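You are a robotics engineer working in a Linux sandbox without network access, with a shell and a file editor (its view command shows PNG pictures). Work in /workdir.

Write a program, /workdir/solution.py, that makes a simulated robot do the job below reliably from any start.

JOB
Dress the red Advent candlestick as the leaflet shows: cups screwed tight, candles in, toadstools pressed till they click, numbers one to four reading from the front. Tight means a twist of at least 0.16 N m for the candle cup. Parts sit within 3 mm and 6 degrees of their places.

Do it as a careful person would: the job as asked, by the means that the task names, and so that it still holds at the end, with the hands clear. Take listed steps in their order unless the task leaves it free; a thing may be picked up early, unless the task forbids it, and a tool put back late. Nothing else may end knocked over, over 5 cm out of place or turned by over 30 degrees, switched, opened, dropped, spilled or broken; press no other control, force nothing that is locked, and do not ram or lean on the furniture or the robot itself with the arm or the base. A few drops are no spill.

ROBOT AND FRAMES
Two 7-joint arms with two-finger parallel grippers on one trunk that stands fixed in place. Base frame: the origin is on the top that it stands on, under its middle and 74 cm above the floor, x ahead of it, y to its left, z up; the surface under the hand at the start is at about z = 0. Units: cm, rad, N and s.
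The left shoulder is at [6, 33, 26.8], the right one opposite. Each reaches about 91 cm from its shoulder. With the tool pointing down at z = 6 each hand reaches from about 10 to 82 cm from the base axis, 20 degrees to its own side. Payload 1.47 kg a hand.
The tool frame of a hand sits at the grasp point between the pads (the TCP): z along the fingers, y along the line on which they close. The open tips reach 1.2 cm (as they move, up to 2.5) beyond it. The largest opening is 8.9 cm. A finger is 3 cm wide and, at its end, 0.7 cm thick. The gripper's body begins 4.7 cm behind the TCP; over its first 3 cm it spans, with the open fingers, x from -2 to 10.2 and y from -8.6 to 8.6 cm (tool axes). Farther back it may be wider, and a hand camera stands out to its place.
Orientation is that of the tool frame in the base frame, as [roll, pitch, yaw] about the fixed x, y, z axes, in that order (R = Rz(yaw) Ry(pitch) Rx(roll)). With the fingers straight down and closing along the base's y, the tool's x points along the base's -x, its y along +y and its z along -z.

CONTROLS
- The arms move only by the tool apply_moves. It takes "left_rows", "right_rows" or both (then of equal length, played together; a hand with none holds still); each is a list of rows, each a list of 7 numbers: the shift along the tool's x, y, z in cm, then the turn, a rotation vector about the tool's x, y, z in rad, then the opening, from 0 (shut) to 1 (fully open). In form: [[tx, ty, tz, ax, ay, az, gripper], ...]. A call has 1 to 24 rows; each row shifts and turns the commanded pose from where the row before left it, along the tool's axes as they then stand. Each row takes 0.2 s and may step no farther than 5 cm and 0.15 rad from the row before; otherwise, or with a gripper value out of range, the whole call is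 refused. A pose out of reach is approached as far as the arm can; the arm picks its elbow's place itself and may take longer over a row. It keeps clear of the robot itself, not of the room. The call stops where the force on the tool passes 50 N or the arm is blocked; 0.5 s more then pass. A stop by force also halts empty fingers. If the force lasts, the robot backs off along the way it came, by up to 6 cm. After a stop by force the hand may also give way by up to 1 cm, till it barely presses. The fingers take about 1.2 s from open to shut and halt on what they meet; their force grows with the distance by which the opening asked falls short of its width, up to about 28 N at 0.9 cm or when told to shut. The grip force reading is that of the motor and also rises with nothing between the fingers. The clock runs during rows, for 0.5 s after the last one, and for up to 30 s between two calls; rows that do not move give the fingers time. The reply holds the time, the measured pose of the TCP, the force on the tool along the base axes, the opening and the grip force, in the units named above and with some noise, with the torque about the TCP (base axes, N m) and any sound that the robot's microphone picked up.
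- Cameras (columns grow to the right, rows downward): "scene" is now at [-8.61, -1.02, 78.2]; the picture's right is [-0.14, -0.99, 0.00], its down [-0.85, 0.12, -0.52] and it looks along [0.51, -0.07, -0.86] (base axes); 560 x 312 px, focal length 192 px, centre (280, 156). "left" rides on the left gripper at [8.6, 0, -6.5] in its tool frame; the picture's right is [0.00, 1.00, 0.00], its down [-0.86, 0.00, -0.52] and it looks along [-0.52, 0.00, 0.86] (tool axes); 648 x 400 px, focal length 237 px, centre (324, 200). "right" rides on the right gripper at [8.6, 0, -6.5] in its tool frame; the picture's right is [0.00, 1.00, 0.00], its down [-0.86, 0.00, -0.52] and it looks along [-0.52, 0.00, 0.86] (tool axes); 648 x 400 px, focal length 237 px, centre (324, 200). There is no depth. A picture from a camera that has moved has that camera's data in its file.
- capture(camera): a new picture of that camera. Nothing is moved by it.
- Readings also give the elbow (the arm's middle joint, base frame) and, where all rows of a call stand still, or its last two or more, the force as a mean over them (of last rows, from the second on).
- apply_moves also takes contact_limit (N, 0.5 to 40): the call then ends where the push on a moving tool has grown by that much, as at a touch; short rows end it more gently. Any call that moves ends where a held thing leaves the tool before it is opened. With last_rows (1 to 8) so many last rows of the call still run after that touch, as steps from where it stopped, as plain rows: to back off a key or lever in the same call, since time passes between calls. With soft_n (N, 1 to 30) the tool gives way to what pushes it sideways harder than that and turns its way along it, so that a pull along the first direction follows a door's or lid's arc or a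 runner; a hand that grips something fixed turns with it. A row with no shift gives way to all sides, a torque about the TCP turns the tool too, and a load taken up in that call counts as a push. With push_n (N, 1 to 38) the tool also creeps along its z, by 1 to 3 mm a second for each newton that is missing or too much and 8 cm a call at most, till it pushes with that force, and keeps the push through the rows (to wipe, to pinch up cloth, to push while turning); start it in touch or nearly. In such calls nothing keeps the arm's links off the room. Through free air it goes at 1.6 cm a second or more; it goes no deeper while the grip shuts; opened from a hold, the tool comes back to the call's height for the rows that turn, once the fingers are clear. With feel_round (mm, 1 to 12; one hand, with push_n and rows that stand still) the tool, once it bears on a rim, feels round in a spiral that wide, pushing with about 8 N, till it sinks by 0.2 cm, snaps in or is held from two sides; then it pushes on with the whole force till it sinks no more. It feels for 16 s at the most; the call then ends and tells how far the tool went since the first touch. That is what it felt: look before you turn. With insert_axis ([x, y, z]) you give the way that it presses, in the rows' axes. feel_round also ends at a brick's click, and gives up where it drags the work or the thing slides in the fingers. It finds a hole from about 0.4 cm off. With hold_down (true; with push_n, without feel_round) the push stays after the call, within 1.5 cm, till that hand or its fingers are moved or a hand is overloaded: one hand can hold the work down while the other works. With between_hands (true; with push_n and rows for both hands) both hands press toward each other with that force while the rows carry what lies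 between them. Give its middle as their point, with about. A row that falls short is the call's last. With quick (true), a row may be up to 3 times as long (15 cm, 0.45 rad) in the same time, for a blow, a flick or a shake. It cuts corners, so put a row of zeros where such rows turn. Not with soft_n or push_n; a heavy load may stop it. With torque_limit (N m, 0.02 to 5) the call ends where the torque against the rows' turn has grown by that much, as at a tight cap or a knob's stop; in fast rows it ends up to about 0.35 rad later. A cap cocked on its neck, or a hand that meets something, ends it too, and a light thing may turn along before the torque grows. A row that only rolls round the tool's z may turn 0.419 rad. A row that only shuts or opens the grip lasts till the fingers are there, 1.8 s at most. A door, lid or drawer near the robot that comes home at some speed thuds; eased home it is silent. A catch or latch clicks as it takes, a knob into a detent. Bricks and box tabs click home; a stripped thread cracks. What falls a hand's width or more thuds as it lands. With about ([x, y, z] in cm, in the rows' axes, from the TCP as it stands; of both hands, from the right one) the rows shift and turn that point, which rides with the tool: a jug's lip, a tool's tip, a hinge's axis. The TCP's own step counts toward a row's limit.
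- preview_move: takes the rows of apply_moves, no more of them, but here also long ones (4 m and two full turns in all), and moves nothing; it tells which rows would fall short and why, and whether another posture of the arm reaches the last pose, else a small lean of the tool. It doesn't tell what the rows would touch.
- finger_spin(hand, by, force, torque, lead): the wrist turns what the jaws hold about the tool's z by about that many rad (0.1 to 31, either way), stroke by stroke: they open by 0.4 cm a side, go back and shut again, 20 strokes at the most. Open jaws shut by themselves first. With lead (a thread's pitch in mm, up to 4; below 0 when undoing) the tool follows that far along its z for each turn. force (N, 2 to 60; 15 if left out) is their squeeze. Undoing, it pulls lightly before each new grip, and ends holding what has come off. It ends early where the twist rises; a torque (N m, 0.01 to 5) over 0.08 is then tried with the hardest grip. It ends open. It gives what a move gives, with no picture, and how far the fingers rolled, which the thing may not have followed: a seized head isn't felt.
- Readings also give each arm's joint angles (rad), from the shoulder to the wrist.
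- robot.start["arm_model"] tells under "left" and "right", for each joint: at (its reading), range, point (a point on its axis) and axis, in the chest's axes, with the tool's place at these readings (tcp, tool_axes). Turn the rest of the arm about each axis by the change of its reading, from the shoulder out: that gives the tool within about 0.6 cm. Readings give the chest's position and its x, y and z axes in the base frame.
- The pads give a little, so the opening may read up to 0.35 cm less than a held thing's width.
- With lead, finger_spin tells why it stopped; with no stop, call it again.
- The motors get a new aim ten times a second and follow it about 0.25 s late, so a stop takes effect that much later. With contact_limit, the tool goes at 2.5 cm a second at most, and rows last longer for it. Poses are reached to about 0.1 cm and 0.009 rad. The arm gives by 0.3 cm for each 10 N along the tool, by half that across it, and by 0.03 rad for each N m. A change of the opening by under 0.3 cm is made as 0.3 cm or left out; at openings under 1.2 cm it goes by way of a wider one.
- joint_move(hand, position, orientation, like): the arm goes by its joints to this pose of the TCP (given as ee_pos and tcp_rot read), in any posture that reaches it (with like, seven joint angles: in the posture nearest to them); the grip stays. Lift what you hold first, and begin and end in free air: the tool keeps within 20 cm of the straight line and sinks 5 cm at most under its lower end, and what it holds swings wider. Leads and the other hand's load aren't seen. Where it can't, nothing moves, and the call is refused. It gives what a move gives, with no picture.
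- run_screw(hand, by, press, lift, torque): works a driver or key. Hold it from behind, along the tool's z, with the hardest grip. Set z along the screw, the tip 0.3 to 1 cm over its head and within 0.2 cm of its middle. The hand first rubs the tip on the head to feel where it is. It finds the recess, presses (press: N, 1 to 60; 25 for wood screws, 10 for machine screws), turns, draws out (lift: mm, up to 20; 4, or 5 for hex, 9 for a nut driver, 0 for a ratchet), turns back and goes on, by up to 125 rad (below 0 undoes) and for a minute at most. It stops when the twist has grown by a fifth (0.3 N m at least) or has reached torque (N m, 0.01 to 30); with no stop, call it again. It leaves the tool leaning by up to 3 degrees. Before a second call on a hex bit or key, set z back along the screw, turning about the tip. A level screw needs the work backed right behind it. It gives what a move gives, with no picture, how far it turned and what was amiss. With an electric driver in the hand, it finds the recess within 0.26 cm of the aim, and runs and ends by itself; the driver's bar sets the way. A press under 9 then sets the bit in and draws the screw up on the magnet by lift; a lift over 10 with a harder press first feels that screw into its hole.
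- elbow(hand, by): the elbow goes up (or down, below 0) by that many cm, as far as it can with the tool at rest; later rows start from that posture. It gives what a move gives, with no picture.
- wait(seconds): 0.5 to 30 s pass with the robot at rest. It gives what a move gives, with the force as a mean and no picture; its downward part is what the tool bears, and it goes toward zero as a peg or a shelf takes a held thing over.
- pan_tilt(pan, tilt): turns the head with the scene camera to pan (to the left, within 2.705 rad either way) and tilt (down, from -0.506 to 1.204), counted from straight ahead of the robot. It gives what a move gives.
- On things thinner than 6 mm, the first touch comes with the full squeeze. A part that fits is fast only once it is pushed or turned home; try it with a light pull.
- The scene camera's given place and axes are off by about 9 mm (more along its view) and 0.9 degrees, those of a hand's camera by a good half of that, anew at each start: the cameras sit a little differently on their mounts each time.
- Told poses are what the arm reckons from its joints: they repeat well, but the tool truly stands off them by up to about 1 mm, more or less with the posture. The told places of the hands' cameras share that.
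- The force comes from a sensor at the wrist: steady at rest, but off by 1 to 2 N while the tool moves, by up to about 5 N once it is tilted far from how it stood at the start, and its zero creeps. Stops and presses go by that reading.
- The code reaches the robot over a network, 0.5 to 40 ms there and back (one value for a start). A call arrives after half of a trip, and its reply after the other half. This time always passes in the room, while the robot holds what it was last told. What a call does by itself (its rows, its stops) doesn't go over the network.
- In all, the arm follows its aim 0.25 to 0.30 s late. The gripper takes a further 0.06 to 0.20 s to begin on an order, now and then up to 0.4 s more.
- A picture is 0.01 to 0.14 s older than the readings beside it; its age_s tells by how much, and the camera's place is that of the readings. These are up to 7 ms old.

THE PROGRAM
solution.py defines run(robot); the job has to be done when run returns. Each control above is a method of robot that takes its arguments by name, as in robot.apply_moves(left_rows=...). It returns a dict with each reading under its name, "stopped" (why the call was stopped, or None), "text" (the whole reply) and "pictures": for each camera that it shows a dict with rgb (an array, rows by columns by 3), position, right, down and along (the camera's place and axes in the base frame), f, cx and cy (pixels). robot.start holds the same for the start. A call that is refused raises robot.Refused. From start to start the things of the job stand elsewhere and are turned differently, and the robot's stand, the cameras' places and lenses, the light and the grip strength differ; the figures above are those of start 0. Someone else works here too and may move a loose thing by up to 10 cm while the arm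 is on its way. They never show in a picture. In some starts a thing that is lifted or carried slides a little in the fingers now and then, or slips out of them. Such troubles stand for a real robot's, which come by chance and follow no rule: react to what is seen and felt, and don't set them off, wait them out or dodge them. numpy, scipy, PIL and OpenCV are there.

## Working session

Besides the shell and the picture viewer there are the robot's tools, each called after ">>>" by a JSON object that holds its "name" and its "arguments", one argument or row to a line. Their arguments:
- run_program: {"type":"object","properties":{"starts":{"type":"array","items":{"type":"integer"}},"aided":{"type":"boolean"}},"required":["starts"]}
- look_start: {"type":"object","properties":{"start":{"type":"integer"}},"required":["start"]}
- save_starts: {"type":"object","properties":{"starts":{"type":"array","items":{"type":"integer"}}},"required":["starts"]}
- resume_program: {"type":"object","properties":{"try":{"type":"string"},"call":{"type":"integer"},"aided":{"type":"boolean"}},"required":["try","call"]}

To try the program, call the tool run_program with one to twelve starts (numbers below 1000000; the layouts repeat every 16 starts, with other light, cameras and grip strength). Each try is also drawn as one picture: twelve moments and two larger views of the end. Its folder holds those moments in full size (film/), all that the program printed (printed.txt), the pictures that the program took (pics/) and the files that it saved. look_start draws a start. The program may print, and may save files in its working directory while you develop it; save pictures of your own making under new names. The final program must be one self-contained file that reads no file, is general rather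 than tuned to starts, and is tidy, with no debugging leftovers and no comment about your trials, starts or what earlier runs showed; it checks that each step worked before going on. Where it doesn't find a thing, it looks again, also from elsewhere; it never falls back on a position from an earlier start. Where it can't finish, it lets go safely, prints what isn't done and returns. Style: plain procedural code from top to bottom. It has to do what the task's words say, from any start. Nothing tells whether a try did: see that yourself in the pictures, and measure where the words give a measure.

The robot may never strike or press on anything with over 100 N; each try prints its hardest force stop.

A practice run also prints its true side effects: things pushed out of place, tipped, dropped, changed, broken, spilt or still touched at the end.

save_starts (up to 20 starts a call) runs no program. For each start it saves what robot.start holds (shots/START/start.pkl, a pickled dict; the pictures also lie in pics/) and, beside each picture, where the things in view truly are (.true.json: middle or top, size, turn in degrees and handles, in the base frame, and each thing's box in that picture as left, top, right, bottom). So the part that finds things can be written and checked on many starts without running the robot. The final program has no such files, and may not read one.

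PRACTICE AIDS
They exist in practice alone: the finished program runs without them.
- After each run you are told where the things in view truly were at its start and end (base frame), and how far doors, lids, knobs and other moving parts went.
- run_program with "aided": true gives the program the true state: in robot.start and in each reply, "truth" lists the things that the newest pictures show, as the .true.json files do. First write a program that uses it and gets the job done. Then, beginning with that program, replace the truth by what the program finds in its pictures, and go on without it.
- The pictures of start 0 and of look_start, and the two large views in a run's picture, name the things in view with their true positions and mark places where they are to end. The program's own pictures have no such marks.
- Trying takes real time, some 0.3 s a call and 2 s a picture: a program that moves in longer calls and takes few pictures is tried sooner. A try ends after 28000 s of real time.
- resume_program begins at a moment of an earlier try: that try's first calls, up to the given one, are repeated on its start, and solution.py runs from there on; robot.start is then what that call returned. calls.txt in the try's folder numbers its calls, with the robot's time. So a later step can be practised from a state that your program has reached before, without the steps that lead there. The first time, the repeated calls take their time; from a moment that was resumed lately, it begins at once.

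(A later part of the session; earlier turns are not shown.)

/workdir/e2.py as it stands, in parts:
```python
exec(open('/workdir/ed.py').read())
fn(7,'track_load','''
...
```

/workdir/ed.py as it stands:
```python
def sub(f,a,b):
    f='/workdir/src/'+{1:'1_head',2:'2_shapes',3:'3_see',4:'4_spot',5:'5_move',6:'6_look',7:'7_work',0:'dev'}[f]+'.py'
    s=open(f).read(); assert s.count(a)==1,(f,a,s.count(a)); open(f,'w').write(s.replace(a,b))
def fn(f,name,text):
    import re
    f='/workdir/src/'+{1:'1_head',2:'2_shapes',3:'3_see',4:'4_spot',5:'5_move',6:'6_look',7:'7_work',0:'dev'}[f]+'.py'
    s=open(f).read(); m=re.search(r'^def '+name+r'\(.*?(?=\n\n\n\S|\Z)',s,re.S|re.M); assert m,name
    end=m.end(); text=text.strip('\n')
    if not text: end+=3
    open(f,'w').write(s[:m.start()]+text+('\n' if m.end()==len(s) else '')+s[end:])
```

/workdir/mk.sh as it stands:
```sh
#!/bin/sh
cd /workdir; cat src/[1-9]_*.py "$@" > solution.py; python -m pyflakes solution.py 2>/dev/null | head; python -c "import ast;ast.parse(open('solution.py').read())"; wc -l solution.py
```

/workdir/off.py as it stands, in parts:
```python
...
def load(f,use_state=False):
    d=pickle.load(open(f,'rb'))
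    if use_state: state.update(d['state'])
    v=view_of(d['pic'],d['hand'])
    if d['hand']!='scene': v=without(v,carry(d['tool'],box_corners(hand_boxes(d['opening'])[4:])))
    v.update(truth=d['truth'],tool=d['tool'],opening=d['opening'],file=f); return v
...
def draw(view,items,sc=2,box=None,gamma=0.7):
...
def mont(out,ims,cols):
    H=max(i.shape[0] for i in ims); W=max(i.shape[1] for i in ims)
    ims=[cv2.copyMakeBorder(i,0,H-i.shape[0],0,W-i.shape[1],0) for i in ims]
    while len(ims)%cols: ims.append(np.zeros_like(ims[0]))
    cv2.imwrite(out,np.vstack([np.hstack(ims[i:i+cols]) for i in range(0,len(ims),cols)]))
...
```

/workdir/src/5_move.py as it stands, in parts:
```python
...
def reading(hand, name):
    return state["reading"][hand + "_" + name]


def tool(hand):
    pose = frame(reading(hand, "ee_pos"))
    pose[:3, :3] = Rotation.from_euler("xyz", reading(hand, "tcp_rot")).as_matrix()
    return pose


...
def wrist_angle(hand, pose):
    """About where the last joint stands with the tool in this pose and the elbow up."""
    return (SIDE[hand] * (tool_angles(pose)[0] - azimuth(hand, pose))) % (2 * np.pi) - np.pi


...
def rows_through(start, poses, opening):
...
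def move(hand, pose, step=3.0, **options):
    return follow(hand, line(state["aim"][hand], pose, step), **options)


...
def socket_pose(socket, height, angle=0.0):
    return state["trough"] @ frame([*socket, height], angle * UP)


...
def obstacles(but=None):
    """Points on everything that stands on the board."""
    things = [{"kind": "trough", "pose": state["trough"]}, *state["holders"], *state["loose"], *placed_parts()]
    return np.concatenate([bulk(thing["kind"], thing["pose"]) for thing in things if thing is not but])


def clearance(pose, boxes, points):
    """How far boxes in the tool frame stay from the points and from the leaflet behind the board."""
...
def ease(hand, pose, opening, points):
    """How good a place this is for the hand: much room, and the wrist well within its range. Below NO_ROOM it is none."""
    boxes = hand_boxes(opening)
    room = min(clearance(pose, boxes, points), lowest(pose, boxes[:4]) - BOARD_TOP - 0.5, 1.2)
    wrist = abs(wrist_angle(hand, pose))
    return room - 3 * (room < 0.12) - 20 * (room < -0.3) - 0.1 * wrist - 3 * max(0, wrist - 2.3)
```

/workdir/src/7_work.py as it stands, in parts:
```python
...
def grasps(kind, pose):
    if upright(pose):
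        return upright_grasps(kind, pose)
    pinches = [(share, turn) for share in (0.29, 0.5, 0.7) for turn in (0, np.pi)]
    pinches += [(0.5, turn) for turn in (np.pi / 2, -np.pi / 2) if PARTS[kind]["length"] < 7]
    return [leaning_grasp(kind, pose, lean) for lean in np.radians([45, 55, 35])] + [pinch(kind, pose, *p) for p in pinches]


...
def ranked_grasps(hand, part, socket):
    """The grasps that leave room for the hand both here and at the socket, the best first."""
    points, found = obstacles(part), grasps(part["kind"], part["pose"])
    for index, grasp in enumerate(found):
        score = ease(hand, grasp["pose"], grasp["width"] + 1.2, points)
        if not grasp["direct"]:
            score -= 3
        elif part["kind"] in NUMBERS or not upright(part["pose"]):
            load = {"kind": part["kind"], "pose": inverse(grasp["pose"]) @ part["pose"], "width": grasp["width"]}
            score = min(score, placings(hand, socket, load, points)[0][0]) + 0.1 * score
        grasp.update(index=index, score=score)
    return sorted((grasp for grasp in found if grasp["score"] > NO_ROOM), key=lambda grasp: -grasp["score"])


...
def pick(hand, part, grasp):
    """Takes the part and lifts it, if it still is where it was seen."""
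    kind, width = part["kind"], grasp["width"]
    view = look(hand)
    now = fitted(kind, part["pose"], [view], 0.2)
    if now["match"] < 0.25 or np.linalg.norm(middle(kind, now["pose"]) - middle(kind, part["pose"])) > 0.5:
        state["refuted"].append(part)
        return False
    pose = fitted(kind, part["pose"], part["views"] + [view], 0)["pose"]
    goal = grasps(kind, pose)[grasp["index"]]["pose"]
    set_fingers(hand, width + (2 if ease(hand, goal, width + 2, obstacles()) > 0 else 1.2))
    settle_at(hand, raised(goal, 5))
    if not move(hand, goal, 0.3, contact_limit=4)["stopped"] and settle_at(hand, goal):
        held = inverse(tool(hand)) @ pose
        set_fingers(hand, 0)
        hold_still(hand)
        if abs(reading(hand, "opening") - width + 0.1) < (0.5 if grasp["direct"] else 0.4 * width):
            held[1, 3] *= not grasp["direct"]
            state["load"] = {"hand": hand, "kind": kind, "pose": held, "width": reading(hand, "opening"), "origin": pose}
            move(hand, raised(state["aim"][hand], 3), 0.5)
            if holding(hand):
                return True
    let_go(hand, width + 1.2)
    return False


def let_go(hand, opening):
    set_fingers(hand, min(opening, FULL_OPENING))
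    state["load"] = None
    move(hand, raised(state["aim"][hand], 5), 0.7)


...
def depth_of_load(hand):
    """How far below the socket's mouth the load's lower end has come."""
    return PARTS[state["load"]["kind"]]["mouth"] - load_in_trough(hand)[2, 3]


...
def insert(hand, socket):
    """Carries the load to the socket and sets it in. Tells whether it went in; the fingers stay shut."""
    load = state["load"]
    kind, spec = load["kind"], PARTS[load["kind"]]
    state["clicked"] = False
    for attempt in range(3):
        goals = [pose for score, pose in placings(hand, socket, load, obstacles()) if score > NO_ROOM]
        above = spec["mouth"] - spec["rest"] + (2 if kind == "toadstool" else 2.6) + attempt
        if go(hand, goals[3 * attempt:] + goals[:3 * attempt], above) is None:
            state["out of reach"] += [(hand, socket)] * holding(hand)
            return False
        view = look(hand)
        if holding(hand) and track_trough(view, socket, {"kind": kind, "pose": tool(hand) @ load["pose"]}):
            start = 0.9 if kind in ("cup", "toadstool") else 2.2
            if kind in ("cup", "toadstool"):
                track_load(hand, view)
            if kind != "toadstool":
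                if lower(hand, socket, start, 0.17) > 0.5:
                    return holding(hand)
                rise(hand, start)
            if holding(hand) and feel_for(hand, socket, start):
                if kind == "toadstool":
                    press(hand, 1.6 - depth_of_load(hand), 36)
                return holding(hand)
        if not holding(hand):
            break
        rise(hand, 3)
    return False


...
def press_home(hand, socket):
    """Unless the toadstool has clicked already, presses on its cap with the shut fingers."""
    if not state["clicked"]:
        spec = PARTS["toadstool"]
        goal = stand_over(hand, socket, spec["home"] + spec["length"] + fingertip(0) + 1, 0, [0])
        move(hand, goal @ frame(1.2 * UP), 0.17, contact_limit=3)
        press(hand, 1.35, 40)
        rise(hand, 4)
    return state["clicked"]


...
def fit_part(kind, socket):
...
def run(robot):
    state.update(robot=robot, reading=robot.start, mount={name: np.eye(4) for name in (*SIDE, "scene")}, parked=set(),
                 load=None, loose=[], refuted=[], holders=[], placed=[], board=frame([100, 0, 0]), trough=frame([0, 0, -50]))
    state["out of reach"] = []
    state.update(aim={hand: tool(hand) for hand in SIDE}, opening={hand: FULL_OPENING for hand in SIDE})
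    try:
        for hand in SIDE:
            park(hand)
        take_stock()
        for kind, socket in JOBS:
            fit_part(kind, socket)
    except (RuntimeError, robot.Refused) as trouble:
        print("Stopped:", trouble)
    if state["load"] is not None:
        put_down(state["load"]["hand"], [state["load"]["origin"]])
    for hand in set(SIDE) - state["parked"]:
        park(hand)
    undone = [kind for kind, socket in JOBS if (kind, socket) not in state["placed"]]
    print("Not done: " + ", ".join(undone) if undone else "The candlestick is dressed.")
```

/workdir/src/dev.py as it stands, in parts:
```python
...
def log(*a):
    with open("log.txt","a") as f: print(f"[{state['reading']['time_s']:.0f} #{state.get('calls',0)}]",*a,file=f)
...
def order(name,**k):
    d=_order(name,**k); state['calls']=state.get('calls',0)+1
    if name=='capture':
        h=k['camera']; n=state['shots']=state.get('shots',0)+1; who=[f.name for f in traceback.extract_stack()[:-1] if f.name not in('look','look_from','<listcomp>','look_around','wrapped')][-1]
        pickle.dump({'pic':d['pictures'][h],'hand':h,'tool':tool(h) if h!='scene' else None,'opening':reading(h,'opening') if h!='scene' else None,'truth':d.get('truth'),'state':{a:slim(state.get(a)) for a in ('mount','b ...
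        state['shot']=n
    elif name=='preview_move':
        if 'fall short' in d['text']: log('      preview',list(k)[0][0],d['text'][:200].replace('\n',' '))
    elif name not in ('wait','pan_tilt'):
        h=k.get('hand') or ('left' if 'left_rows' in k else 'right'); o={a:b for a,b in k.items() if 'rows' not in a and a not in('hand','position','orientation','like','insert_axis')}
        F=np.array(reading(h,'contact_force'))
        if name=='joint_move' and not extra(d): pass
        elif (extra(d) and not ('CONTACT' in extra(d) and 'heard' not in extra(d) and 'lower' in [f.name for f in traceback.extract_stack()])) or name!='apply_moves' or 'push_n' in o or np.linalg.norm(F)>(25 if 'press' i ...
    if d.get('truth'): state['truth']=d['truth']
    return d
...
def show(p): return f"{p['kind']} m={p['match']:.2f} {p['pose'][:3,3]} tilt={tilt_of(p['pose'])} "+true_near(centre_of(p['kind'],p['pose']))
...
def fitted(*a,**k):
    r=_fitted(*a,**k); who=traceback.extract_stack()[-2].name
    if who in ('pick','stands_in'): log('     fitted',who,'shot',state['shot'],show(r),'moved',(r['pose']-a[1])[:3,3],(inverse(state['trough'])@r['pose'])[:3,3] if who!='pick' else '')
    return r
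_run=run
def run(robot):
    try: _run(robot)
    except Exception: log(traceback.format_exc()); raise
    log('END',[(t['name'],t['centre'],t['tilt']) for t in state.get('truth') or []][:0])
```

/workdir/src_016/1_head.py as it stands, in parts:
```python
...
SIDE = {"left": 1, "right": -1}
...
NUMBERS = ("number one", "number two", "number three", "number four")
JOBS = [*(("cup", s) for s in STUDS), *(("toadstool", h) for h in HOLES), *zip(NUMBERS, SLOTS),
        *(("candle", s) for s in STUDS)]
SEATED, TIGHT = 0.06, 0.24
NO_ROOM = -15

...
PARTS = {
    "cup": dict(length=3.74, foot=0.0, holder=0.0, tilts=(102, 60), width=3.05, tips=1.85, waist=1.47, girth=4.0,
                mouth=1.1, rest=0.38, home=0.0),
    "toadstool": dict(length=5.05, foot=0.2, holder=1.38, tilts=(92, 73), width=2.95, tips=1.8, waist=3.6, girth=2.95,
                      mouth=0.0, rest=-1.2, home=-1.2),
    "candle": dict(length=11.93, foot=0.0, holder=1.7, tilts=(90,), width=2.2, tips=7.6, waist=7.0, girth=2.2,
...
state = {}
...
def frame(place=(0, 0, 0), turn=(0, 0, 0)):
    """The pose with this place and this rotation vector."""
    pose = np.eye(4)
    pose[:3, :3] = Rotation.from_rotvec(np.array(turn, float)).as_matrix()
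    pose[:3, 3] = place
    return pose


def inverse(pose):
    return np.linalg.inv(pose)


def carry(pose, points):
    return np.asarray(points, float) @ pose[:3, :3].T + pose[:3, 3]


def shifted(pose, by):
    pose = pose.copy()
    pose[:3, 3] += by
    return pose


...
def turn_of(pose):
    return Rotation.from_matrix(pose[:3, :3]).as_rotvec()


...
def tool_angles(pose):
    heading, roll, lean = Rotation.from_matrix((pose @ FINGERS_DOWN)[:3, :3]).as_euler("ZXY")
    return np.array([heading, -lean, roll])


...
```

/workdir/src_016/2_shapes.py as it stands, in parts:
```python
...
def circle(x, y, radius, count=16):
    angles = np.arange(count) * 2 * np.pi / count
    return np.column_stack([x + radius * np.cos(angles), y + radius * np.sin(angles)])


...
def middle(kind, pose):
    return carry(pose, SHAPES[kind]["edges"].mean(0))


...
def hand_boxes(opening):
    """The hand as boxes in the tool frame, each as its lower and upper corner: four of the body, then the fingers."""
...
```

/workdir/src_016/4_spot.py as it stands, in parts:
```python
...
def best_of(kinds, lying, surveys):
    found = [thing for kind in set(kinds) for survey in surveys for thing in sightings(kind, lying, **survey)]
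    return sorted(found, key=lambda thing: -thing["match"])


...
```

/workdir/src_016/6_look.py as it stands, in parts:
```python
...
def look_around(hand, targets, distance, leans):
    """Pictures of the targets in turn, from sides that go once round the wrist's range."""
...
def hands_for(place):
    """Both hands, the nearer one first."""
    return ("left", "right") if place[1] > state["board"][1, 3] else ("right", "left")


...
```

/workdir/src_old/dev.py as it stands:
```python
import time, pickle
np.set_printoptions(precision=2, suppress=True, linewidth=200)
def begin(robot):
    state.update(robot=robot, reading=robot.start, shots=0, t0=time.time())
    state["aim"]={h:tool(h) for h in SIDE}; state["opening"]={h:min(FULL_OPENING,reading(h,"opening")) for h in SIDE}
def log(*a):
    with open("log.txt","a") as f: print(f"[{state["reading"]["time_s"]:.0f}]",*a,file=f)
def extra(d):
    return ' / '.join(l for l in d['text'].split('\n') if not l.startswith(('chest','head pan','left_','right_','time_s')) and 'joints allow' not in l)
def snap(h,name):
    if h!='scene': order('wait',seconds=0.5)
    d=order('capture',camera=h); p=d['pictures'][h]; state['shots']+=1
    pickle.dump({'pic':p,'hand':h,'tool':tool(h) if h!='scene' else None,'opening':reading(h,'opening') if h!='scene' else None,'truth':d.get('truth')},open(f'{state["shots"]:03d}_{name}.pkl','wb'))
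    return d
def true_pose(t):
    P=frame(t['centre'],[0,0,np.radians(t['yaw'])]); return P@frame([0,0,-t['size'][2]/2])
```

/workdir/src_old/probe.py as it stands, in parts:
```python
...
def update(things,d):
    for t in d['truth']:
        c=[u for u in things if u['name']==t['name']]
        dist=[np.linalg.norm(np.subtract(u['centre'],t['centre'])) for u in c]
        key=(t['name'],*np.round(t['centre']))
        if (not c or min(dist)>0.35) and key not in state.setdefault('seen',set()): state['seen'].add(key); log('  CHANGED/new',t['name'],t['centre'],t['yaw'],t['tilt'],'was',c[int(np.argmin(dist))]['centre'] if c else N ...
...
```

```bash
cd /workdir && cat > t22.py <<'EOF'
exec(open('off.py').read())
v=load('runs/020_start45/040_survey_right.pkl',True)
v=load('runs/020_start45/041_pick_right.pkl',True)
part={'kind':'toadstool','pose':None}
t=[t for t in v['truth'] if 'toad' in t['name'] and t['tilt']>50][0]; print(t)
vs=[load(f'runs/020_start45/0{n}_survey_right.pkl') for n in (37,38,39,40)]
part=best_of(['toadstool'],True,[{'views':vs,'centre':np.array([42.5,-24,.94])}])[0]; print(part['pose'])
print([(h['kind'],h['pose'][:3,3]) for h in state['holders'] if h['pose'][1,3]<0])
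pts=obstacles()
for hand in SIDE:
  for i,g in enumerate(grasps('toadstool',part['pose'])):
    b=hand_boxes(g['width']+1.2)
    print(hand,i,g['direct'],round(g['width'],2),g['pose'][:3,3],np.degrees(tool_angles(g['pose'])).round(),'clear %.2f'%clearance(g['pose'],b,pts),'wrist %.2f'%wrist_angle(hand,g['pose']),'%.2f'%ease(hand,g['pose'],g['width']+1.2,pts))
mont('v/a.png',[draw(x,[('toadstool',part['pose'])],3,(middle('toadstool',part['pose']),150)) for x in [v]+vs[:2]],3)
EOF
python t22.py
```

```text
{'name': 'wooden toadstool', 'centre': [42.5, -23.9, 2.4], 'size': [3.0, 3.0, 5.0], 'yaw': 36.0, 'tilt': 92, 'foot_top_z': [0.5, 4.3]}
[[  0.74  -0.01   0.67  40.81]
 [  0.67   0.01  -0.74 -22.01]
 [ -0.     1.     0.01   2.28]
 [  0.     0.     0.     1.  ]]
[('block', array([ 24.87, -24.86,   0.87])), ('block', array([ 24.59, -16.32,   0.87])), ('block', array([ 32.13, -16.09,   0.91])), ('block', array([ 32.37, -24.6 ,   0.9 ])), ('ring', array([ 40.92, -26.72,   0.84])), ('ring', array([ 40.54, -12.84,   0.94])), ('ring', array([ 40.76, -19.85,   0.94]))]
left 0 True 2.95 [ 43.67 -25.2    4.03] [-48. -45.   0.] clear -0.88 wrist -3.01 -26.31
left 1 True 2.95 [ 43.99 -25.56   3.87] [-48. -55.   0.] clear -3.81 wrist -3.02 -29.26
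left 2 True 2.95 [ 43.34 -24.83   4.11] [-48. -35.   0.] clear -0.12 wrist -3.01 -5.54
left 3 False 1.56 [ 41.79 -23.1    4.1 ] [-48.  -0.   0.] clear 0.10 wrist -2.98 -5.24
left 4 False 1.56 [ 41.79 -23.1    4.1 ] [132.  -0.   0.] clear 0.10 wrist 0.16 -2.92
left 5 False 2.99 [ 42.5  -23.89   4.08] [-48.  -0.   0.] clear -0.15 wrist -2.98 -5.49
left 6 False 2.99 [ 42.5  -23.89   4.08] [132.  -0.   0.] clear -0.15 wrist 0.16 -3.16
left 7 False 2.99 [ 43.17 -24.64   4.09] [-48.  -0.   0.] clear -0.15 wrist -2.98 -5.50
left 8 False 2.99 [ 43.17 -24.64   4.09] [132.  -0.   0.] clear -0.15 wrist 0.16 -3.17
left 9 False 5.01 [ 42.48 -23.87   3.87] [42. -0.  0.] clear -0.27 wrist -1.41 -3.41
left 10 False 5.01 [ 42.48 -23.87   3.87] [-138.   -0.    0.] clear -0.27 wrist 1.73 -3.44
right 0 True 2.95 [ 43.67 -25.2    4.03] [-48. -45.   0.] clear -0.88 wrist -2.36 -24.29
right 1 True 2.95 [ 43.99 -25.56   3.87] [-48. -55.   0.] clear -3.81 wrist -2.40 -27.35
right 2 True 2.95 [ 43.34 -24.83   4.11] [-48. -35.   0.] clear -0.12 wrist -2.31 -3.38
right 3 False 1.56 [ 41.79 -23.1    4.1 ] [-48.  -0.   0.] clear 0.10 wrist -2.03 -3.10
right 4 False 1.56 [ 41.79 -23.1    4.1 ] [132.  -0.   0.] clear 0.10 wrist 1.11 -3.01
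right 5 False 2.99 [ 42.5  -23.89   4.08] [-48.  -0.   0.] clear -0.15 wrist -2.06 -3.35
right 6 False 2.99 [ 42.5  -23.89   4.08] [132.  -0.   0.] clear -0.15 wrist 1.08 -3.26
right 7 False 2.99 [ 43.17 -24.64   4.09] [-48.  -0.   0.] clear -0.15 wrist -2.08 -3.36
right 8 False 2.99 [ 43.17 -24.64   4.09] [132.  -0.   0.] clear -0.15 wrist 1.06 -3.26
right 9 False 5.01 [ 42.48 -23.87   3.87] [42. -0.  0.] clear -0.27 wrist 2.66 -4.60
right 10 False 5.01 [ 42.48 -23.87   3.87] [-138.   -0.    0.] clear -0.27 wrist -0.49 -3.32
```

View /workdir/v/a.png

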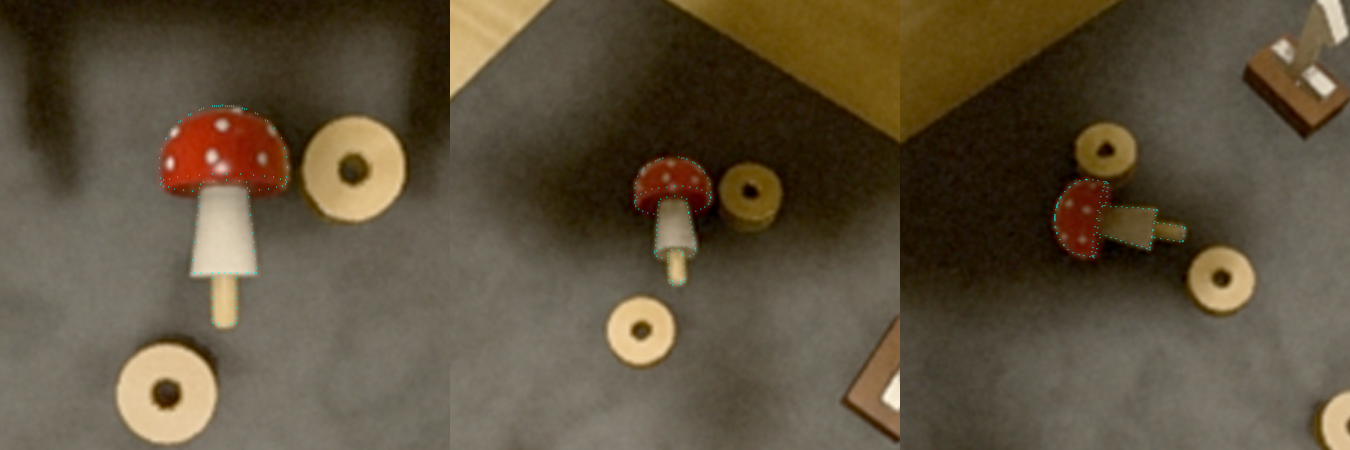

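```bash
cd /workdir && cat > e3.py <<'EOF'
exec(open('/workdir/ed.py').read())
sub(5,'''    return room - 3 * (room < 0.12) - 20 * (room < -0.3) - 0.1 * wrist''','''    return room - 3 * (room < 0.12) - 4 * (room < 0) - 20 * (room < -0.3) - 0.1 * wrist''')
sub(7,'''        grasp.update(index=index, score=score)
''','''        failures = sum(abs(grasp["pose"] - pose).max() < 0.4 for pose in state["failed grasps"])
        grasp.update(index=index, score=score - 4 * failures)
''')
sub(7,'''    let_go(hand, width + 1.2)
    return False
''','''    state["failed grasps"].append(goal)
    let_go(hand, width + 1.2)
    return False
''')
fn(7,'press','''
def press(hand, depth):
    """Pushes square to the trough until it clicks or the hand has gone this deep: harder and harder, at last with a
    wiggle. The arm gives aslant under the load, so it is steered back to its line and away from any side force."""
    start, up, unloaded = tool(hand), state["trough"][:3, 2], np.array(reading(hand, "contact_force"))
    aim, aside, wiggle = state["aim"][hand], np.zeros(2), [*circle(0, 0, 0.45, 10)] * 2 + [np.zeros(2)] * 5
    for _ in range(50):
        force, sunk = reading(hand, "contact_force") - unloaded, (start - tool(hand))[:3, 3] @ up
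        if state["clicked"] or sunk > depth or not wiggle:
            break
        spare = HARDEST_PRESS - np.linalg.norm(force)
        if spare < 5:
            aside = wiggle.pop()
        miss = inverse(tool(hand)) @ shifted(start, state["trough"][:3, :3] @ [*aside, -sunk])
        step = 0.012 * (force - up * (force @ up)) - up * min(0.015 * spare, 0.12)
        onward = shifted(aim @ frame(0.5 * miss[:3, 3], 0.5 * turn_of(miss)), step)
        stopped = order("apply_moves", **{hand + "_rows": rows_through(aim, [onward], state["opening"][hand])})["stopped"]
        aim = tool(hand) if stopped else onward
    state["aim"][hand] = aim
    move(hand, tool(hand), 0.4)
''')
sub(7,'press(hand, 1.6 - depth_of_load(hand), 36)','press(hand, 1.6 - depth_of_load(hand))')
sub(7,'press(hand, 1.35, 40)','press(hand, 1.35)')
sub(1,'NO_ROOM = -15','HARDEST_PRESS = 39\nNO_ROOM = -15')
sub(7,'''    state["out of reach"] = []
''','''    state.update({"out of reach": [], "failed grasps": []})
''')
sub(7,'''def run(robot):''','''def inspect():
    """Looks the trough over from all round. A sign or a candle that is not seen in it no longer counts as placed."""
    targets = carry(state["trough"], [[-6, 0, 4], [6, 0, 4], [-6, 0, 4], [6, 0, 4]])
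    views = look_around(hands_for(state["trough"][:3, 3])[0], targets, 29, [-0.1] * 4)
    for kind, socket in JOBS:
        pose = socket_pose(socket, PARTS[kind]["home"])
        if kind in (*NUMBERS, "candle") and max((fitted(kind, pose, [view], 0.4)["match"] for view in views), default=1) < 0.0:
            state["placed"].remove((kind, socket))


def run(robot):''')
sub(7,'''        for kind, socket in JOBS:
            fit_part(kind, socket)
''','''        for _ in range(2):
            for kind, socket in JOBS:
                if (kind, socket) not in state["placed"]:
                    fit_part(kind, socket)
            inspect()
            if len(state["placed"]) == len(JOBS):
                break
''')
sub(0,"if who in ('pick','stands_in')","if who=='<genexpr>' and traceback.extract_stack()[-3].name=='inspect': log('     inspect',show(r),'moved',(r['pose']-a[1])[:3,3])\n    if who in ('pick','stands_in')")
sub(0,"(25 if 'press'","(14 if 'press'")
EOF
python e3.py && ./mk.sh src/dev.py
```

```text
1386 solution.py
```

>>> {"name": "run_program", "arguments": {
  "starts": [45,34,49,54,55,56,58,62,48,52],
  "aided": true
}}

```text
start 45: the program ran to its end; ended at 1308 s after 681 calls; force stops 0; side effects: none; picture: runs/021_start45/film.png
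truly, at the start (base frame, cm): candle trough middle [26.3, 12.4, 3.1], turned 60.0 degrees; advent candle middle [38.5, 35.1, 6.9], turned -88.0 degrees; advent candle middle [38.3, 43.6, 6.9], turned -88.0 degrees; advent candle middle [46.0, 35.4, 6.9], turned -88.0 degrees; advent candle middle [45.8, 43.9, 6.9], turned -88.0 degrees; number one sign middle [32.4, -24.6, 4.2], turned -88.0 degrees; number two sign middle [24.7, -16.3, 4.2], turned -88.0 degrees; number three sign middle [24.9, -24.8, 4.2], turned -88.0 degrees; number four sign middle [32.1, -16.1, 4.2], turned -88.0 degrees; candle cup middle [23.1, 34.6, 2.8], turned -88.0 degrees; candle cup middle [22.8, 43.1, 2.8], turned -88.0 degrees; candle cup middle [30.5, 34.9, 2.8], turned -88.0 degrees; candle cup middle [30.3, 43.4, 2.8], turned -88.0 degrees; wooden toadstool middle [40.5, -12.8, 3.6], turned -88.0 degrees; wooden toadstool middle [40.8, -19.8, 3.6], turned -88.0 degrees; wooden toadstool middle [42.5, -23.9, 2.4], turned 36.0 degrees
truly, at the end (base frame, cm): candle trough middle [26.0, 12.6, 3.1], turned 60.0 degrees; advent candle middle [17.7, 2.8, 11.5], turned -161.0 degrees; advent candle middle [26.0, 17.4, 11.7], turned -148.0 degrees; advent candle middle [21.9, 10.1, 11.6], turned -148.0 degrees; advent candle middle [30.1, 24.6, 11.7], turned -117.0 degrees; number one sign middle [22.2, 0.2, 6.0], turned 61.0 degrees; number two sign middle [26.4, 7.5, 6.1], turned 60.0 degrees; number three sign middle [30.6, 14.8, 6.1], turned 61.0 degrees; number four sign middle [34.7, 22.1, 6.2], turned 60.0 degrees; candle cup middle [17.9, 2.7, 5.9], turned -84.0 degrees; candle cup middle [26.2, 17.3, 6.0], turned -155.0 degrees; candle cup middle [22.1, 10.0, 5.9],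 turned -112.0 degrees; candle cup middle [30.4, 24.6, 6.1], turned -140.0 degrees; wooden toadstool middle [22.8, 4.8, 5.5], turned -74.0 degrees; wooden toadstool middle [31.1, 19.4, 5.7], turned -46.0 degrees
The candlestick is dressed.

start 34: the program ran to its end; ended at 1289 s after 660 calls; force stops 0; side effects: none; picture: runs/021_start34/film.png
truly, at the start (base frame, cm): candle trough middle [19.9, 0.2, 3.1], turned -101.0 degrees; advent candle middle [39.2, 30.0, 6.9], turned -90.0 degrees; advent candle middle [39.2, 38.5, 6.9], turned -90.0 degrees; advent candle middle [46.7, 30.0, 6.9], turned -90.0 degrees; advent candle middle [46.7, 38.5, 6.9], turned -90.0 degrees; number one sign middle [31.4, -29.5, 4.2], turned -90.0 degrees; number two sign middle [23.9, -21.0, 4.2], turned -90.0 degrees; number three sign middle [23.9, -29.5, 4.2], turned -90.0 degrees; number four sign middle [31.4, -21.0, 4.2], turned -90.0 degrees; candle cup middle [23.7, 30.0, 2.8], turned -90.0 degrees; candle cup middle [23.7, 38.5, 2.8], turned -90.0 degrees; candle cup middle [31.2, 30.0, 2.8], turned -90.0 degrees; candle cup middle [30.5, 36.9, 2.8], turned -95.0 degrees; wooden toadstool middle [39.9, -18.0, 3.6], turned -90.0 degrees; wooden toadstool middle [39.9, -25.0, 3.6], turned -90.0 degrees; wooden toadstool middle [39.9, -32.0, 3.6], turned -90.0 degrees
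truly, at the end (base frame, cm): candle trough middle [20.1, 0.2, 3.1], turned -100.0 degrees; advent candle middle [24.3, 12.2, 11.7], turned -145.0 degrees; advent candle middle [21.4, -4.3, 11.7], turned -175.0 degrees; advent candle middle [22.9, 4.0, 11.7], turned -145.0 degrees; advent candle middle [20.0, -12.6, 11.7], turned -175.0 degrees; number two sign middle [17.9, 4.9, 6.0], turned -100.0 degrees; number three sign middle [16.4, -3.4, 6.0], turned -100.0 degrees; number four sign middle [15.0, -11.7, 6.0], turned -100.0 degrees; candle cup middle [24.3, 12.2, 6.0], turned -109.0 degrees; candle cup middle [21.4, -4.3, 6.0], turned -164.0 degrees; candle cup middle [22.8, 4.0, 6.0], turned -105.0 degrees; candle cup middle [19.9, -12.6, 6.0], turned 157.0 degrees; wooden toadstool middle [20.4, 8.7, 5.5], turned -70.0 degrees; wooden toadstool middle [19.0, 0.4, 5.4], turned -25.0 degrees; wooden toadstool middle [17.5, -7.9, 5.4], turned -11.0 degrees
The candlestick is dressed.

start 49: the program ran to its end; ended at 1277 s after 616 calls; force stops 0; side effects: none; picture: runs/021_start49/film.png
truly, at the start (base frame, cm): candle trough middle [33.6, 8.9, 3.1], turned 123.0 degrees; advent candle middle [39.6, 29.9, 6.9], turned -90.0 degrees; advent candle middle [39.5, 38.4, 6.9], turned -90.0 degrees; advent candle middle [47.1, 29.9, 6.9], turned -90.0 degrees; advent candle middle [47.0, 38.4, 6.9], turned -90.0 degrees; number one sign middle [32.0, -29.7, 4.2], turned -90.0 degrees; number two sign middle [24.4, -21.2, 4.2], turned -90.0 degrees; number three sign middle [24.5, -29.7, 4.2], turned -90.0 degrees; number four sign middle [31.9, -21.2, 4.2], turned -90.0 degrees; candle cup middle [24.1, 29.8, 2.8], turned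 -90.0 degrees; candle cup middle [24.6, 36.5, 2.8], turned -117.0 degrees; candle cup middle [31.6, 29.8, 2.8], turned -90.0 degrees; candle cup middle [31.5, 38.3, 2.8], turned -90.0 degrees; wooden toadstool middle [40.4, -18.1, 3.6], turned -90.0 degrees; wooden toadstool middle [41.1, -23.3, 2.4], turned 148.0 degrees; wooden toadstool middle [40.5, -32.1, 3.6], turned -90.0 degrees
truly, at the end (base frame, cm): candle trough middle [33.5, 9.0, 3.1], turned 124.0 degrees; advent candle middle [38.8, -2.7, 11.7], turned -131.0 degrees; advent candle middle [29.5, 11.4, 11.7], turned -145.0 degrees; advent candle middle [34.1, 4.4, 11.7], turned -131.0 degrees; advent candle middle [24.9, 18.4, 11.7], turned -131.0 degrees; number one sign middle [42.9, 0.1, 6.0], turned 124.0 degrees; number two sign middle [38.3, 7.1, 6.0], turned 124.0 degrees; number three sign middle [33.7, 14.2, 6.0], turned 124.0 degrees; number four sign middle [29.0, 21.1, 6.0], turned 123.0 degrees; candle cup middle [34.1, 4.4, 6.0], turned -111.0 degrees; candle cup middle [29.5, 11.4, 6.0], turned -168.0 degrees; candle cup middle [38.8, -2.6, 6.0], turned -96.0 degrees; candle cup middle [24.9, 18.4, 6.0], turned -169.0 degrees; wooden toadstool middle [39.1, 2.6, 5.4], turned -27.0 degrees; wooden toadstool middle [29.8, 16.6, 5.5], turned 78.0 degrees; wooden toadstool middle [34.5, 9.6, 5.4], turned 64.0 degrees
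The candlestick is dressed.

start 54: the program ran to its end; ended at 1388 s after 732 calls; force stops 0; side effects: none; picture: runs/021_start54/film.png
truly, at the start (base frame, cm): candle trough middle [31.0, 5.7, 3.1], turned -73.0 degrees; advent candle middle [39.6, 29.0, 6.9], turned -91.0 degrees; advent candle middle [39.7, 37.5, 6.9], turned -91.0 degrees; advent candle middle [47.1, 28.9, 6.9], turned -91.0 degrees; advent candle middle [47.2, 37.4, 6.9], turned -91.0 degrees; number one sign middle [30.9, -30.4, 4.2], turned -91.0 degrees; number two sign middle [23.5, -21.8, 4.2], turned -91.0 degrees; number three sign middle [23.4, -30.3, 4.2], turned -91.0 degrees; number four sign middle [31.0, -21.9, 4.2], turned -91.0 degrees; candle cup middle [24.1, 29.2, 2.8], turned -91.0 degrees; candle cup middle [24.7, 36.9, 2.8], turned 124.0 degrees; candle cup middle [31.6, 29.1, 2.8], turned -91.0 degrees; candle cup middle [31.7, 37.6, 2.8], turned -91.0 degrees; wooden toadstool middle [39.6, -19.0, 3.6], turned -91.0 degrees; wooden toadstool middle [39.7, -23.6, 2.4], turned -4.0 degrees; wooden toadstool middle [39.4, -33.0, 3.6], turned -91.0 degrees
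truly, at the end (base frame, cm): candle trough middle [31.0, 5.7, 3.1], turned -73.0 degrees; advent candle middle [29.2, 18.4, 11.7], turned -119.0 degrees; advent candle middle [34.1, 2.3, 11.7], turned -147.0 degrees; advent candle middle [31.7, 10.3, 11.7], turned -133.0 degrees; advent candle middle [36.6, -5.7, 11.7], turned -149.0 degrees; number one sign middle [24.4, 16.9, 6.0], turned -73.0 degrees; number two sign middle [26.9, 8.9, 6.0], turned -73.0 degrees; number three sign middle [29.3, 0.8, 6.0], turned -73.0 degrees; number four sign middle [31.8, -7.2, 6.0], turned -73.0 degrees; candle cup middle [31.7, 10.3, 6.0], turned -115.0 degrees; candle cup middle [34.1, 2.3, 6.0], turned 71.0 degrees; candle cup middle [29.2, 18.4, 6.0], turned -81.0 degrees; candle cup middle [36.6, -5.7, 6.0], turned -171.0 degrees; wooden toadstool middle [27.4, 13.4, 5.4], turned -58.0 degrees; wooden toadstool middle [32.3, -2.7, 5.5], turned -119.0 degrees; wooden toadstool middle [29.8, 5.4, 5.4], turned 46.0 degrees
The candlestick is dressed.

start 55: the program ran to its end; ended at 1215 s after 589 calls; force stops 0; side effects: none; picture: runs/021_start55/film.png
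truly, at the start (base frame, cm): candle trough middle [31.8, 0.3, 3.1], turned -20.0 degrees; advent candle middle [39.9, 30.8, 6.9], turned -91.0 degrees; advent candle middle [40.1, 39.3, 6.9], turned -91.0 degrees; advent candle middle [47.4, 30.7, 6.9], turned -91.0 degrees; advent candle middle [47.6, 39.2, 6.9], turned -91.0 degrees; number one sign middle [30.9, -28.5, 4.2], turned -91.0 degrees; number two sign middle [23.6, -19.9, 4.2], turned -91.0 degrees; number three sign middle [23.4, -28.4, 4.2], turned -91.0 degrees; number four sign middle [31.1, -20.0, 4.2], turned -91.0 degrees; candle cup middle [24.4, 31.1, 2.8], turned -91.0 degrees; candle cup middle [24.6, 39.6, 2.8], turned -91.0 degrees; candle cup middle [33.6, 29.3, 2.8], turned 33.0 degrees; candle cup middle [31.6, 38.4, 2.8], turned -158.0 degrees; wooden toadstool middle [39.6, -17.2, 3.6], turned -91.0 degrees; wooden toadstool middle [39.5, -24.2, 3.6], turned -91.0 degrees; wooden toadstool middle [39.4, -31.2, 3.6], turned -91.0 degrees
truly, at the end (base frame, cm): candle trough middle [31.9, 0.5, 3.1], turned -19.0 degrees; advent candle middle [20.6, 6.6, 11.7], turned -155.0 degrees; advent candle middle [36.5, 1.1, 11.7], turned -154.0 degrees; advent candle middle [28.6, 3.8, 11.7], turned -140.0 degrees; advent candle middle [44.4, -1.7, 11.7], turned -155.0 degrees; number one sign middle [19.0, 1.8, 6.0], turned -19.0 degrees; number two sign middle [26.9, -1.0, 6.0], turned -19.0 degrees; number three sign middle [34.8, -3.7, 6.0], turned -19.0 degrees; number four sign middle [42.8, -6.4, 6.0], turned -19.0 degrees; candle cup middle [20.6, 6.5, 6.0], turned -148.0 degrees; candle cup middle [44.4, -1.7, 6.0], turned -148.0 degrees; candle cup middle [28.6, 3.8, 6.0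], turned 125.0 degrees; candle cup middle [36.5, 1.0, 6.0], turned 115.0 degrees; wooden toadstool middle [23.5, 2.1, 5.5], turned -169.0 degrees; wooden toadstool middle [31.5, -0.6, 5.4], turned -125.0 degrees; wooden toadstool middle [39.4, -3.4, 5.5], turned -110.0 degrees
The candlestick is dressed.

start 56: the program ran to its end; ended at 1448 s after 765 calls; force stops 0; side effects: none; picture: runs/021_start56/film.png
truly, at the start (base frame, cm): candle trough middle [25.2, -1.8, 3.1], turned -102.0 degrees; advent candle middle [39.3, 24.2, 6.9], turned -91.0 degrees; advent candle middle [39.4, 32.7, 6.9], turned -91.0 degrees; advent candle middle [46.8, 24.1, 6.9], turned -91.0 degrees; advent candle middle [46.9, 32.6, 6.9], turned -91.0 degrees; number one sign middle [30.6, -35.2, 4.2], turned -91.0 degrees; number two sign middle [23.2, -26.6, 4.2], turned -91.0 degrees; number three sign middle [23.1, -35.1, 4.2], turned -91.0 degrees; number four sign middle [30.7, -26.7, 4.2], turned -91.0 degrees; candle cup middle [23.8, 24.4, 2.8], turned -91.0 degrees; candle cup middle [23.9, 32.9, 2.8], turned -91.0 degrees; candle cup middle [31.3, 24.3, 2.8], turned -91.0 degrees; candle cup middle [32.6, 33.0, 2.8], turned 80.0 degrees; wooden toadstool middle [39.2, -23.8, 3.6], turned -91.0 degrees; wooden toadstool middle [40.7, -29.2, 2.4], turned -26.0 degrees; wooden toadstool middle [40.3, -35.8, 2.1], turned 96.0 degrees
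truly, at the end (base frame, cm): candle trough middle [25.2, -1.8, 3.1], turned -102.0 degrees; advent candle middle [29.7, 10.1, 11.7], turned -118.0 degrees; advent candle middle [26.2, -6.3, 11.7], turned -148.0 degrees; advent candle middle [28.1, 1.9, 11.7], turned -133.0 degrees; advent candle middle [24.5, -14.5, 11.7], turned -163.0 degrees; number one sign middle [24.9, 11.1, 6.0], turned -102.0 degrees; number two sign middle [23.1, 2.9, 6.0], turned -102.0 degrees; number three sign middle [21.4, -5.3, 6.0], turned -102.0 degrees; number four sign middle [19.7, -13.6, 6.0], turned -102.0 degrees; candle cup middle [29.8, 10.1, 6.0], turned -94.0 degrees; candle cup middle [26.3, -6.3, 6.0], turned -66.0 degrees; candle cup middle [28.0, 1.9, 6.0], turned -97.0 degrees; candle cup middle [24.5, -14.5, 6.0], turned -16.0 degrees; wooden toadstool middle [25.8, 6.7, 5.5], turned -73.0 degrees; wooden toadstool middle [24.0, -1.6, 5.5], turned 168.0 degrees; wooden toadstool middle [22.3, -9.8, 5.4], turned 152.0 degrees
The candlestick is dressed.

start 58: the program ran to its end; ended at 1189 s after 593 calls; force stops 0; side effects: none; picture: runs/021_start58/film.png
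truly, at the start (base frame, cm): candle trough middle [32.5, 4.9, 3.1], turned -137.0 degrees; advent candle middle [39.7, 28.8, 6.9], turned -91.0 degrees; advent candle middle [39.8, 37.3, 6.9], turned -91.0 degrees; advent candle middle [47.2, 28.7, 6.9], turned -91.0 degrees; advent candle middle [47.3, 37.2, 6.9], turned -91.0 degrees; number one sign middle [31.1, -30.6, 4.2], turned -91.0 degrees; number two sign middle [23.7, -22.0, 4.2], turned -91.0 degrees; number three sign middle [23.6, -30.5, 4.2], turned -91.0 degrees; number four sign middle [31.2, -22.1, 4.2], turned -91.0 degrees; candle cup middle [24.2, 29.0, 2.8], turned -91.0 degrees; candle cup middle [24.3, 37.5, 2.8], turned -91.0 degrees; candle cup middle [31.7, 28.9, 2.8], turned -91.0 degrees; candle cup middle [31.8, 37.4, 2.8], turned -91.0 degrees; wooden toadstool middle [39.7, -19.2, 3.6], turned -91.0 degrees; wooden toadstool middle [39.7, -26.2, 3.6], turned -91.0 degrees; wooden toadstool middle [39.6, -33.2, 3.6], turned -91.0 degrees
truly, at the end (base frame, cm): candle trough middle [32.4, 5.1, 3.1], turned -136.0 degrees; advent candle middle [42.9, 12.4, 11.7], turned -122.0 degrees; advent candle middle [30.8, 0.7, 11.7], turned -137.0 degrees; advent candle middle [36.8, 6.6, 11.7], turned -137.0 degrees; advent candle middle [24.8, -5.1, 11.7], turned -152.0 degrees; number one sign middle [39.4, 16.0, 6.0], turned -136.0 degrees; number two sign middle [33.4, 10.2, 6.0], turned -136.0 degrees; number three sign middle [27.4, 4.3, 6.0], turned -136.0 degrees; number four sign middle [21.3, -1.5, 6.0], turned -136.0 degrees; candle cup middle [36.9, 6.6, 6.0], turned -131.0 degrees; candle cup middle [24.8, -5.1, 6.0], turned -165.0 degrees; candle cup middle [42.9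, 12.4, 6.0], turned -84.0 degrees; candle cup middle [30.8, 0.7, 6.0], turned -161.0 degrees; wooden toadstool middle [37.7, 11.8, 5.5], turned -107.0 degrees; wooden toadstool middle [31.6, 6.0, 5.5], turned -61.0 degrees; wooden toadstool middle [25.6, 0.1, 5.5], turned -47.0 degrees
The candlestick is dressed.

start 62: the program ran to its end; ended at 1395 s after 725 calls; force stops 0; side effects: none; picture: runs/021_start62/film.png
truly, at the start (base frame, cm): candle trough middle [33.5, -2.9, 3.1], turned 71.0 degrees; advent candle middle [39.1, 23.5, 6.9], turned -90.0 degrees; advent candle middle [39.1, 32.0, 6.9], turned -90.0 degrees; advent candle middle [46.6, 23.5, 6.9], turned -90.0 degrees; advent candle middle [46.6, 32.0, 6.9], turned -90.0 degrees; number one sign middle [31.3, -36.0, 4.2], turned -90.0 degrees; number two sign middle [23.8, -27.6, 4.2], turned -90.0 degrees; number three sign middle [23.8, -36.1, 4.2], turned -90.0 degrees; number four sign middle [31.3, -27.6, 4.2], turned -90.0 degrees; candle cup middle [21.8, 23.0, 2.8], turned -69.0 degrees; candle cup middle [23.6, 31.9, 2.8], turned -90.0 degrees; candle cup middle [33.0, 22.9, 2.8], turned 13.0 degrees; candle cup middle [31.1, 32.0, 2.8], turned -90.0 degrees; wooden toadstool middle [39.7, -24.5, 3.6], turned -90.0 degrees; wooden toadstool middle [39.8, -31.5, 3.6], turned -90.0 degrees; wooden toadstool middle [37.2, -39.1, 2.4], turned -162.0 degrees
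truly, at the end (base frame, cm): candle trough middle [33.4, -2.8, 3.1], turned 71.0 degrees; advent candle middle [27.4, -14.1, 11.7], turned -139.0 degrees; advent candle middle [32.9, 1.9, 11.7], turned -139.0 degrees; advent candle middle [30.2, -6.1, 11.7], turned -139.0 degrees; advent candle middle [35.6, 9.8, 11.7], turned -124.0 degrees; number two sign middle [34.9, -7.8, 6.0], turned 71.0 degrees; number three sign middle [37.6, 0.2, 6.0], turned 71.0 degrees; number four sign middle [40.3, 8.2, 6.0], turned 71.0 degrees; candle cup middle [27.5, -14.1, 6.0], turned -78.0 degrees; candle cup middle [32.9, 1.8, 6.0], turned -132.0 degrees; candle cup middle [30.2, -6.1, 6.0], turned 103.0 degrees; candle cup middle [35.5, 9.8, 6.0], turned -146.0 degrees; wooden toadstool middle [31.8, -11.1, 5.4], turned -34.0 degrees; wooden toadstool middle [34.5, -3.2, 5.5], turned -19.0 degrees; wooden toadstool middle [37.2, 4.8, 5.4], turned -4.0 degrees
The candlestick is dressed.

start 48: the program ran to its end; ended at 1272 s after 639 calls; force stops 0; side effects: none; picture: runs/021_start48/film.png
truly, at the start (base frame, cm): candle trough middle [33.5, -8.0, 3.1], turned 135.0 degrees; advent candle middle [40.0, 18.5, 6.9], turned -90.0 degrees; advent candle middle [40.0, 27.0, 6.9], turned -90.0 degrees; advent candle middle [47.5, 18.5, 6.9], turned -90.0 degrees; advent candle middle [47.5, 27.0, 6.9], turned -90.0 degrees; number one sign middle [32.0, -41.0, 4.2], turned -90.0 degrees; number two sign middle [24.5, -32.5, 4.2], turned -90.0 degrees; number three sign middle [24.5, -41.0, 4.2], turned -90.0 degrees; number four sign middle [32.0, -32.5, 4.2], turned -90.0 degrees; candle cup middle [22.6, 19.2, 2.8], turned -105.0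 degrees; candle cup middle [24.5, 27.0, 2.8], turned -90.0 degrees; candle cup middle [31.7, 20.3, 2.8], turned -16.0 degrees; candle cup middle [32.0, 27.0, 2.8], turned -90.0 degrees; wooden toadstool middle [40.5, -29.5, 3.6], turned -90.0 degrees; wooden toadstool middle [40.5, -36.5, 3.6], turned -90.0 degrees; wooden toadstool middle [37.0, -45.9, 2.4], turned -142.0 degrees
truly, at the end (base frame, cm): candle trough middle [33.3, -7.8, 3.1], turned 135.0 degrees; advent candle middle [40.7, -18.2, 11.7], turned -120.0 degrees; advent candle middle [28.9, -6.2, 11.7], turned -137.0 degrees; advent candle middle [34.8, -12.2, 11.7], turned -136.0 degrees; advent candle middle [23.0, -0.2, 11.7], turned -135.0 degrees; number three sign middle [32.4, -2.7, 6.0], turned 134.0 degrees; number four sign middle [26.5, 3.3, 6.0], turned 134.0 degrees; candle cup middle [34.8, -12.2, 6.0], turned -113.0 degrees; candle cup middle [28.9, -6.2, 6.0], turned -128.0 degrees; candle cup middle [40.7, -18.1, 6.0], turned -24.0 degrees; candle cup middle [23.0, -0.3, 6.0], turned -174.0 degrees; wooden toadstool middle [34.1, -6.9, 5.4], turned -105.0 degrees; wooden toadstool middle [28.2, -1.0, 5.5], turned 119.0 degrees
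The candlestick is dressed.

start 52: the program ran to its end; ended at 1373 s after 708 calls; force stops 0; side effects: none; picture: runs/021_start52/film.png
truly, at the start (base frame, cm): candle trough middle [28.9, -0.3, 2.9], turned -176.0 degrees; advent candle middle [38.7, 27.2, 6.9], turned -90.0 degrees; advent candle middle [38.7, 35.7, 6.9], turned -90.0 degrees; advent candle middle [46.2, 27.2, 6.9], turned -90.0 degrees; advent candle middle [46.2, 35.7, 6.9], turned -90.0 degrees; number two sign middle [23.2, -23.7, 4.2], turned -90.0 degrees; number three sign middle [23.1, -32.2, 4.2], turned -90.0 degrees; number four sign middle [30.7, -23.8, 4.2], turned -90.0 degrees; candle cup middle [24.7, 28.9, 2.8], turned 6.0 degrees; candle cup middle [23.2, 35.8, 2.8], turned -90.0 degrees; candle cup middle [30.7, 27.2, 2.8], turned -90.0 degrees; candle cup middle [30.7, 35.7, 2.8], turned -90.0 degrees; wooden toadstool middle [36.3, -20.2, 2.4], turned -99.0 degrees; wooden toadstool middle [39.1, -27.8, 3.6], turned -90.0 degrees; wooden toadstool middle [39.1, -34.8, 3.6], turned -90.0 degrees; candlestick leaflet middle [65.9, 6.5, 13.3], turned -88.0 degrees
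truly, at the end (base frame, cm): candle trough middle [28.7, -0.3, 2.9], turned -176.0 degrees; advent candle middle [41.4, -1.5, 11.7], turned -116.0 degrees; advent candle middle [24.6, -2.6, 11.5], turned -145.0 degrees; advent candle middle [32.9, -2.0, 11.6], turned -131.0 degrees; advent candle middle [16.2, -3.1, 11.5], turned -167.0 degrees; number two sign middle [32.7, 3.0, 5.9], turned -176.0 degrees; number three sign middle [24.3, 2.4, 5.8], turned -177.0 degrees; number four sign middle [15.9, 1.9, 5.7], turned -176.0 degrees; candle cup middle [33.0, -2.0, 5.9], turned -30.0 degrees; candle cup middle [24.6, -2.6, 5.9], turned -172.0 degrees; candle cup middle [41.4, -1.5, 6.0], turned -93.0 degrees; candle cup middle [16.2, -3.1, 5.8], turned 160.0 degrees; wooden toadstool middle [20.2, 0.4, 5.3], turned 168.0 degrees; wooden toadstool middle [37.0, 1.4, 5.4], turned -86.0 degrees; wooden toadstool middle [28.6, 0.9, 5.4], turned -57.0 degrees
The candlestick is dressed.
```

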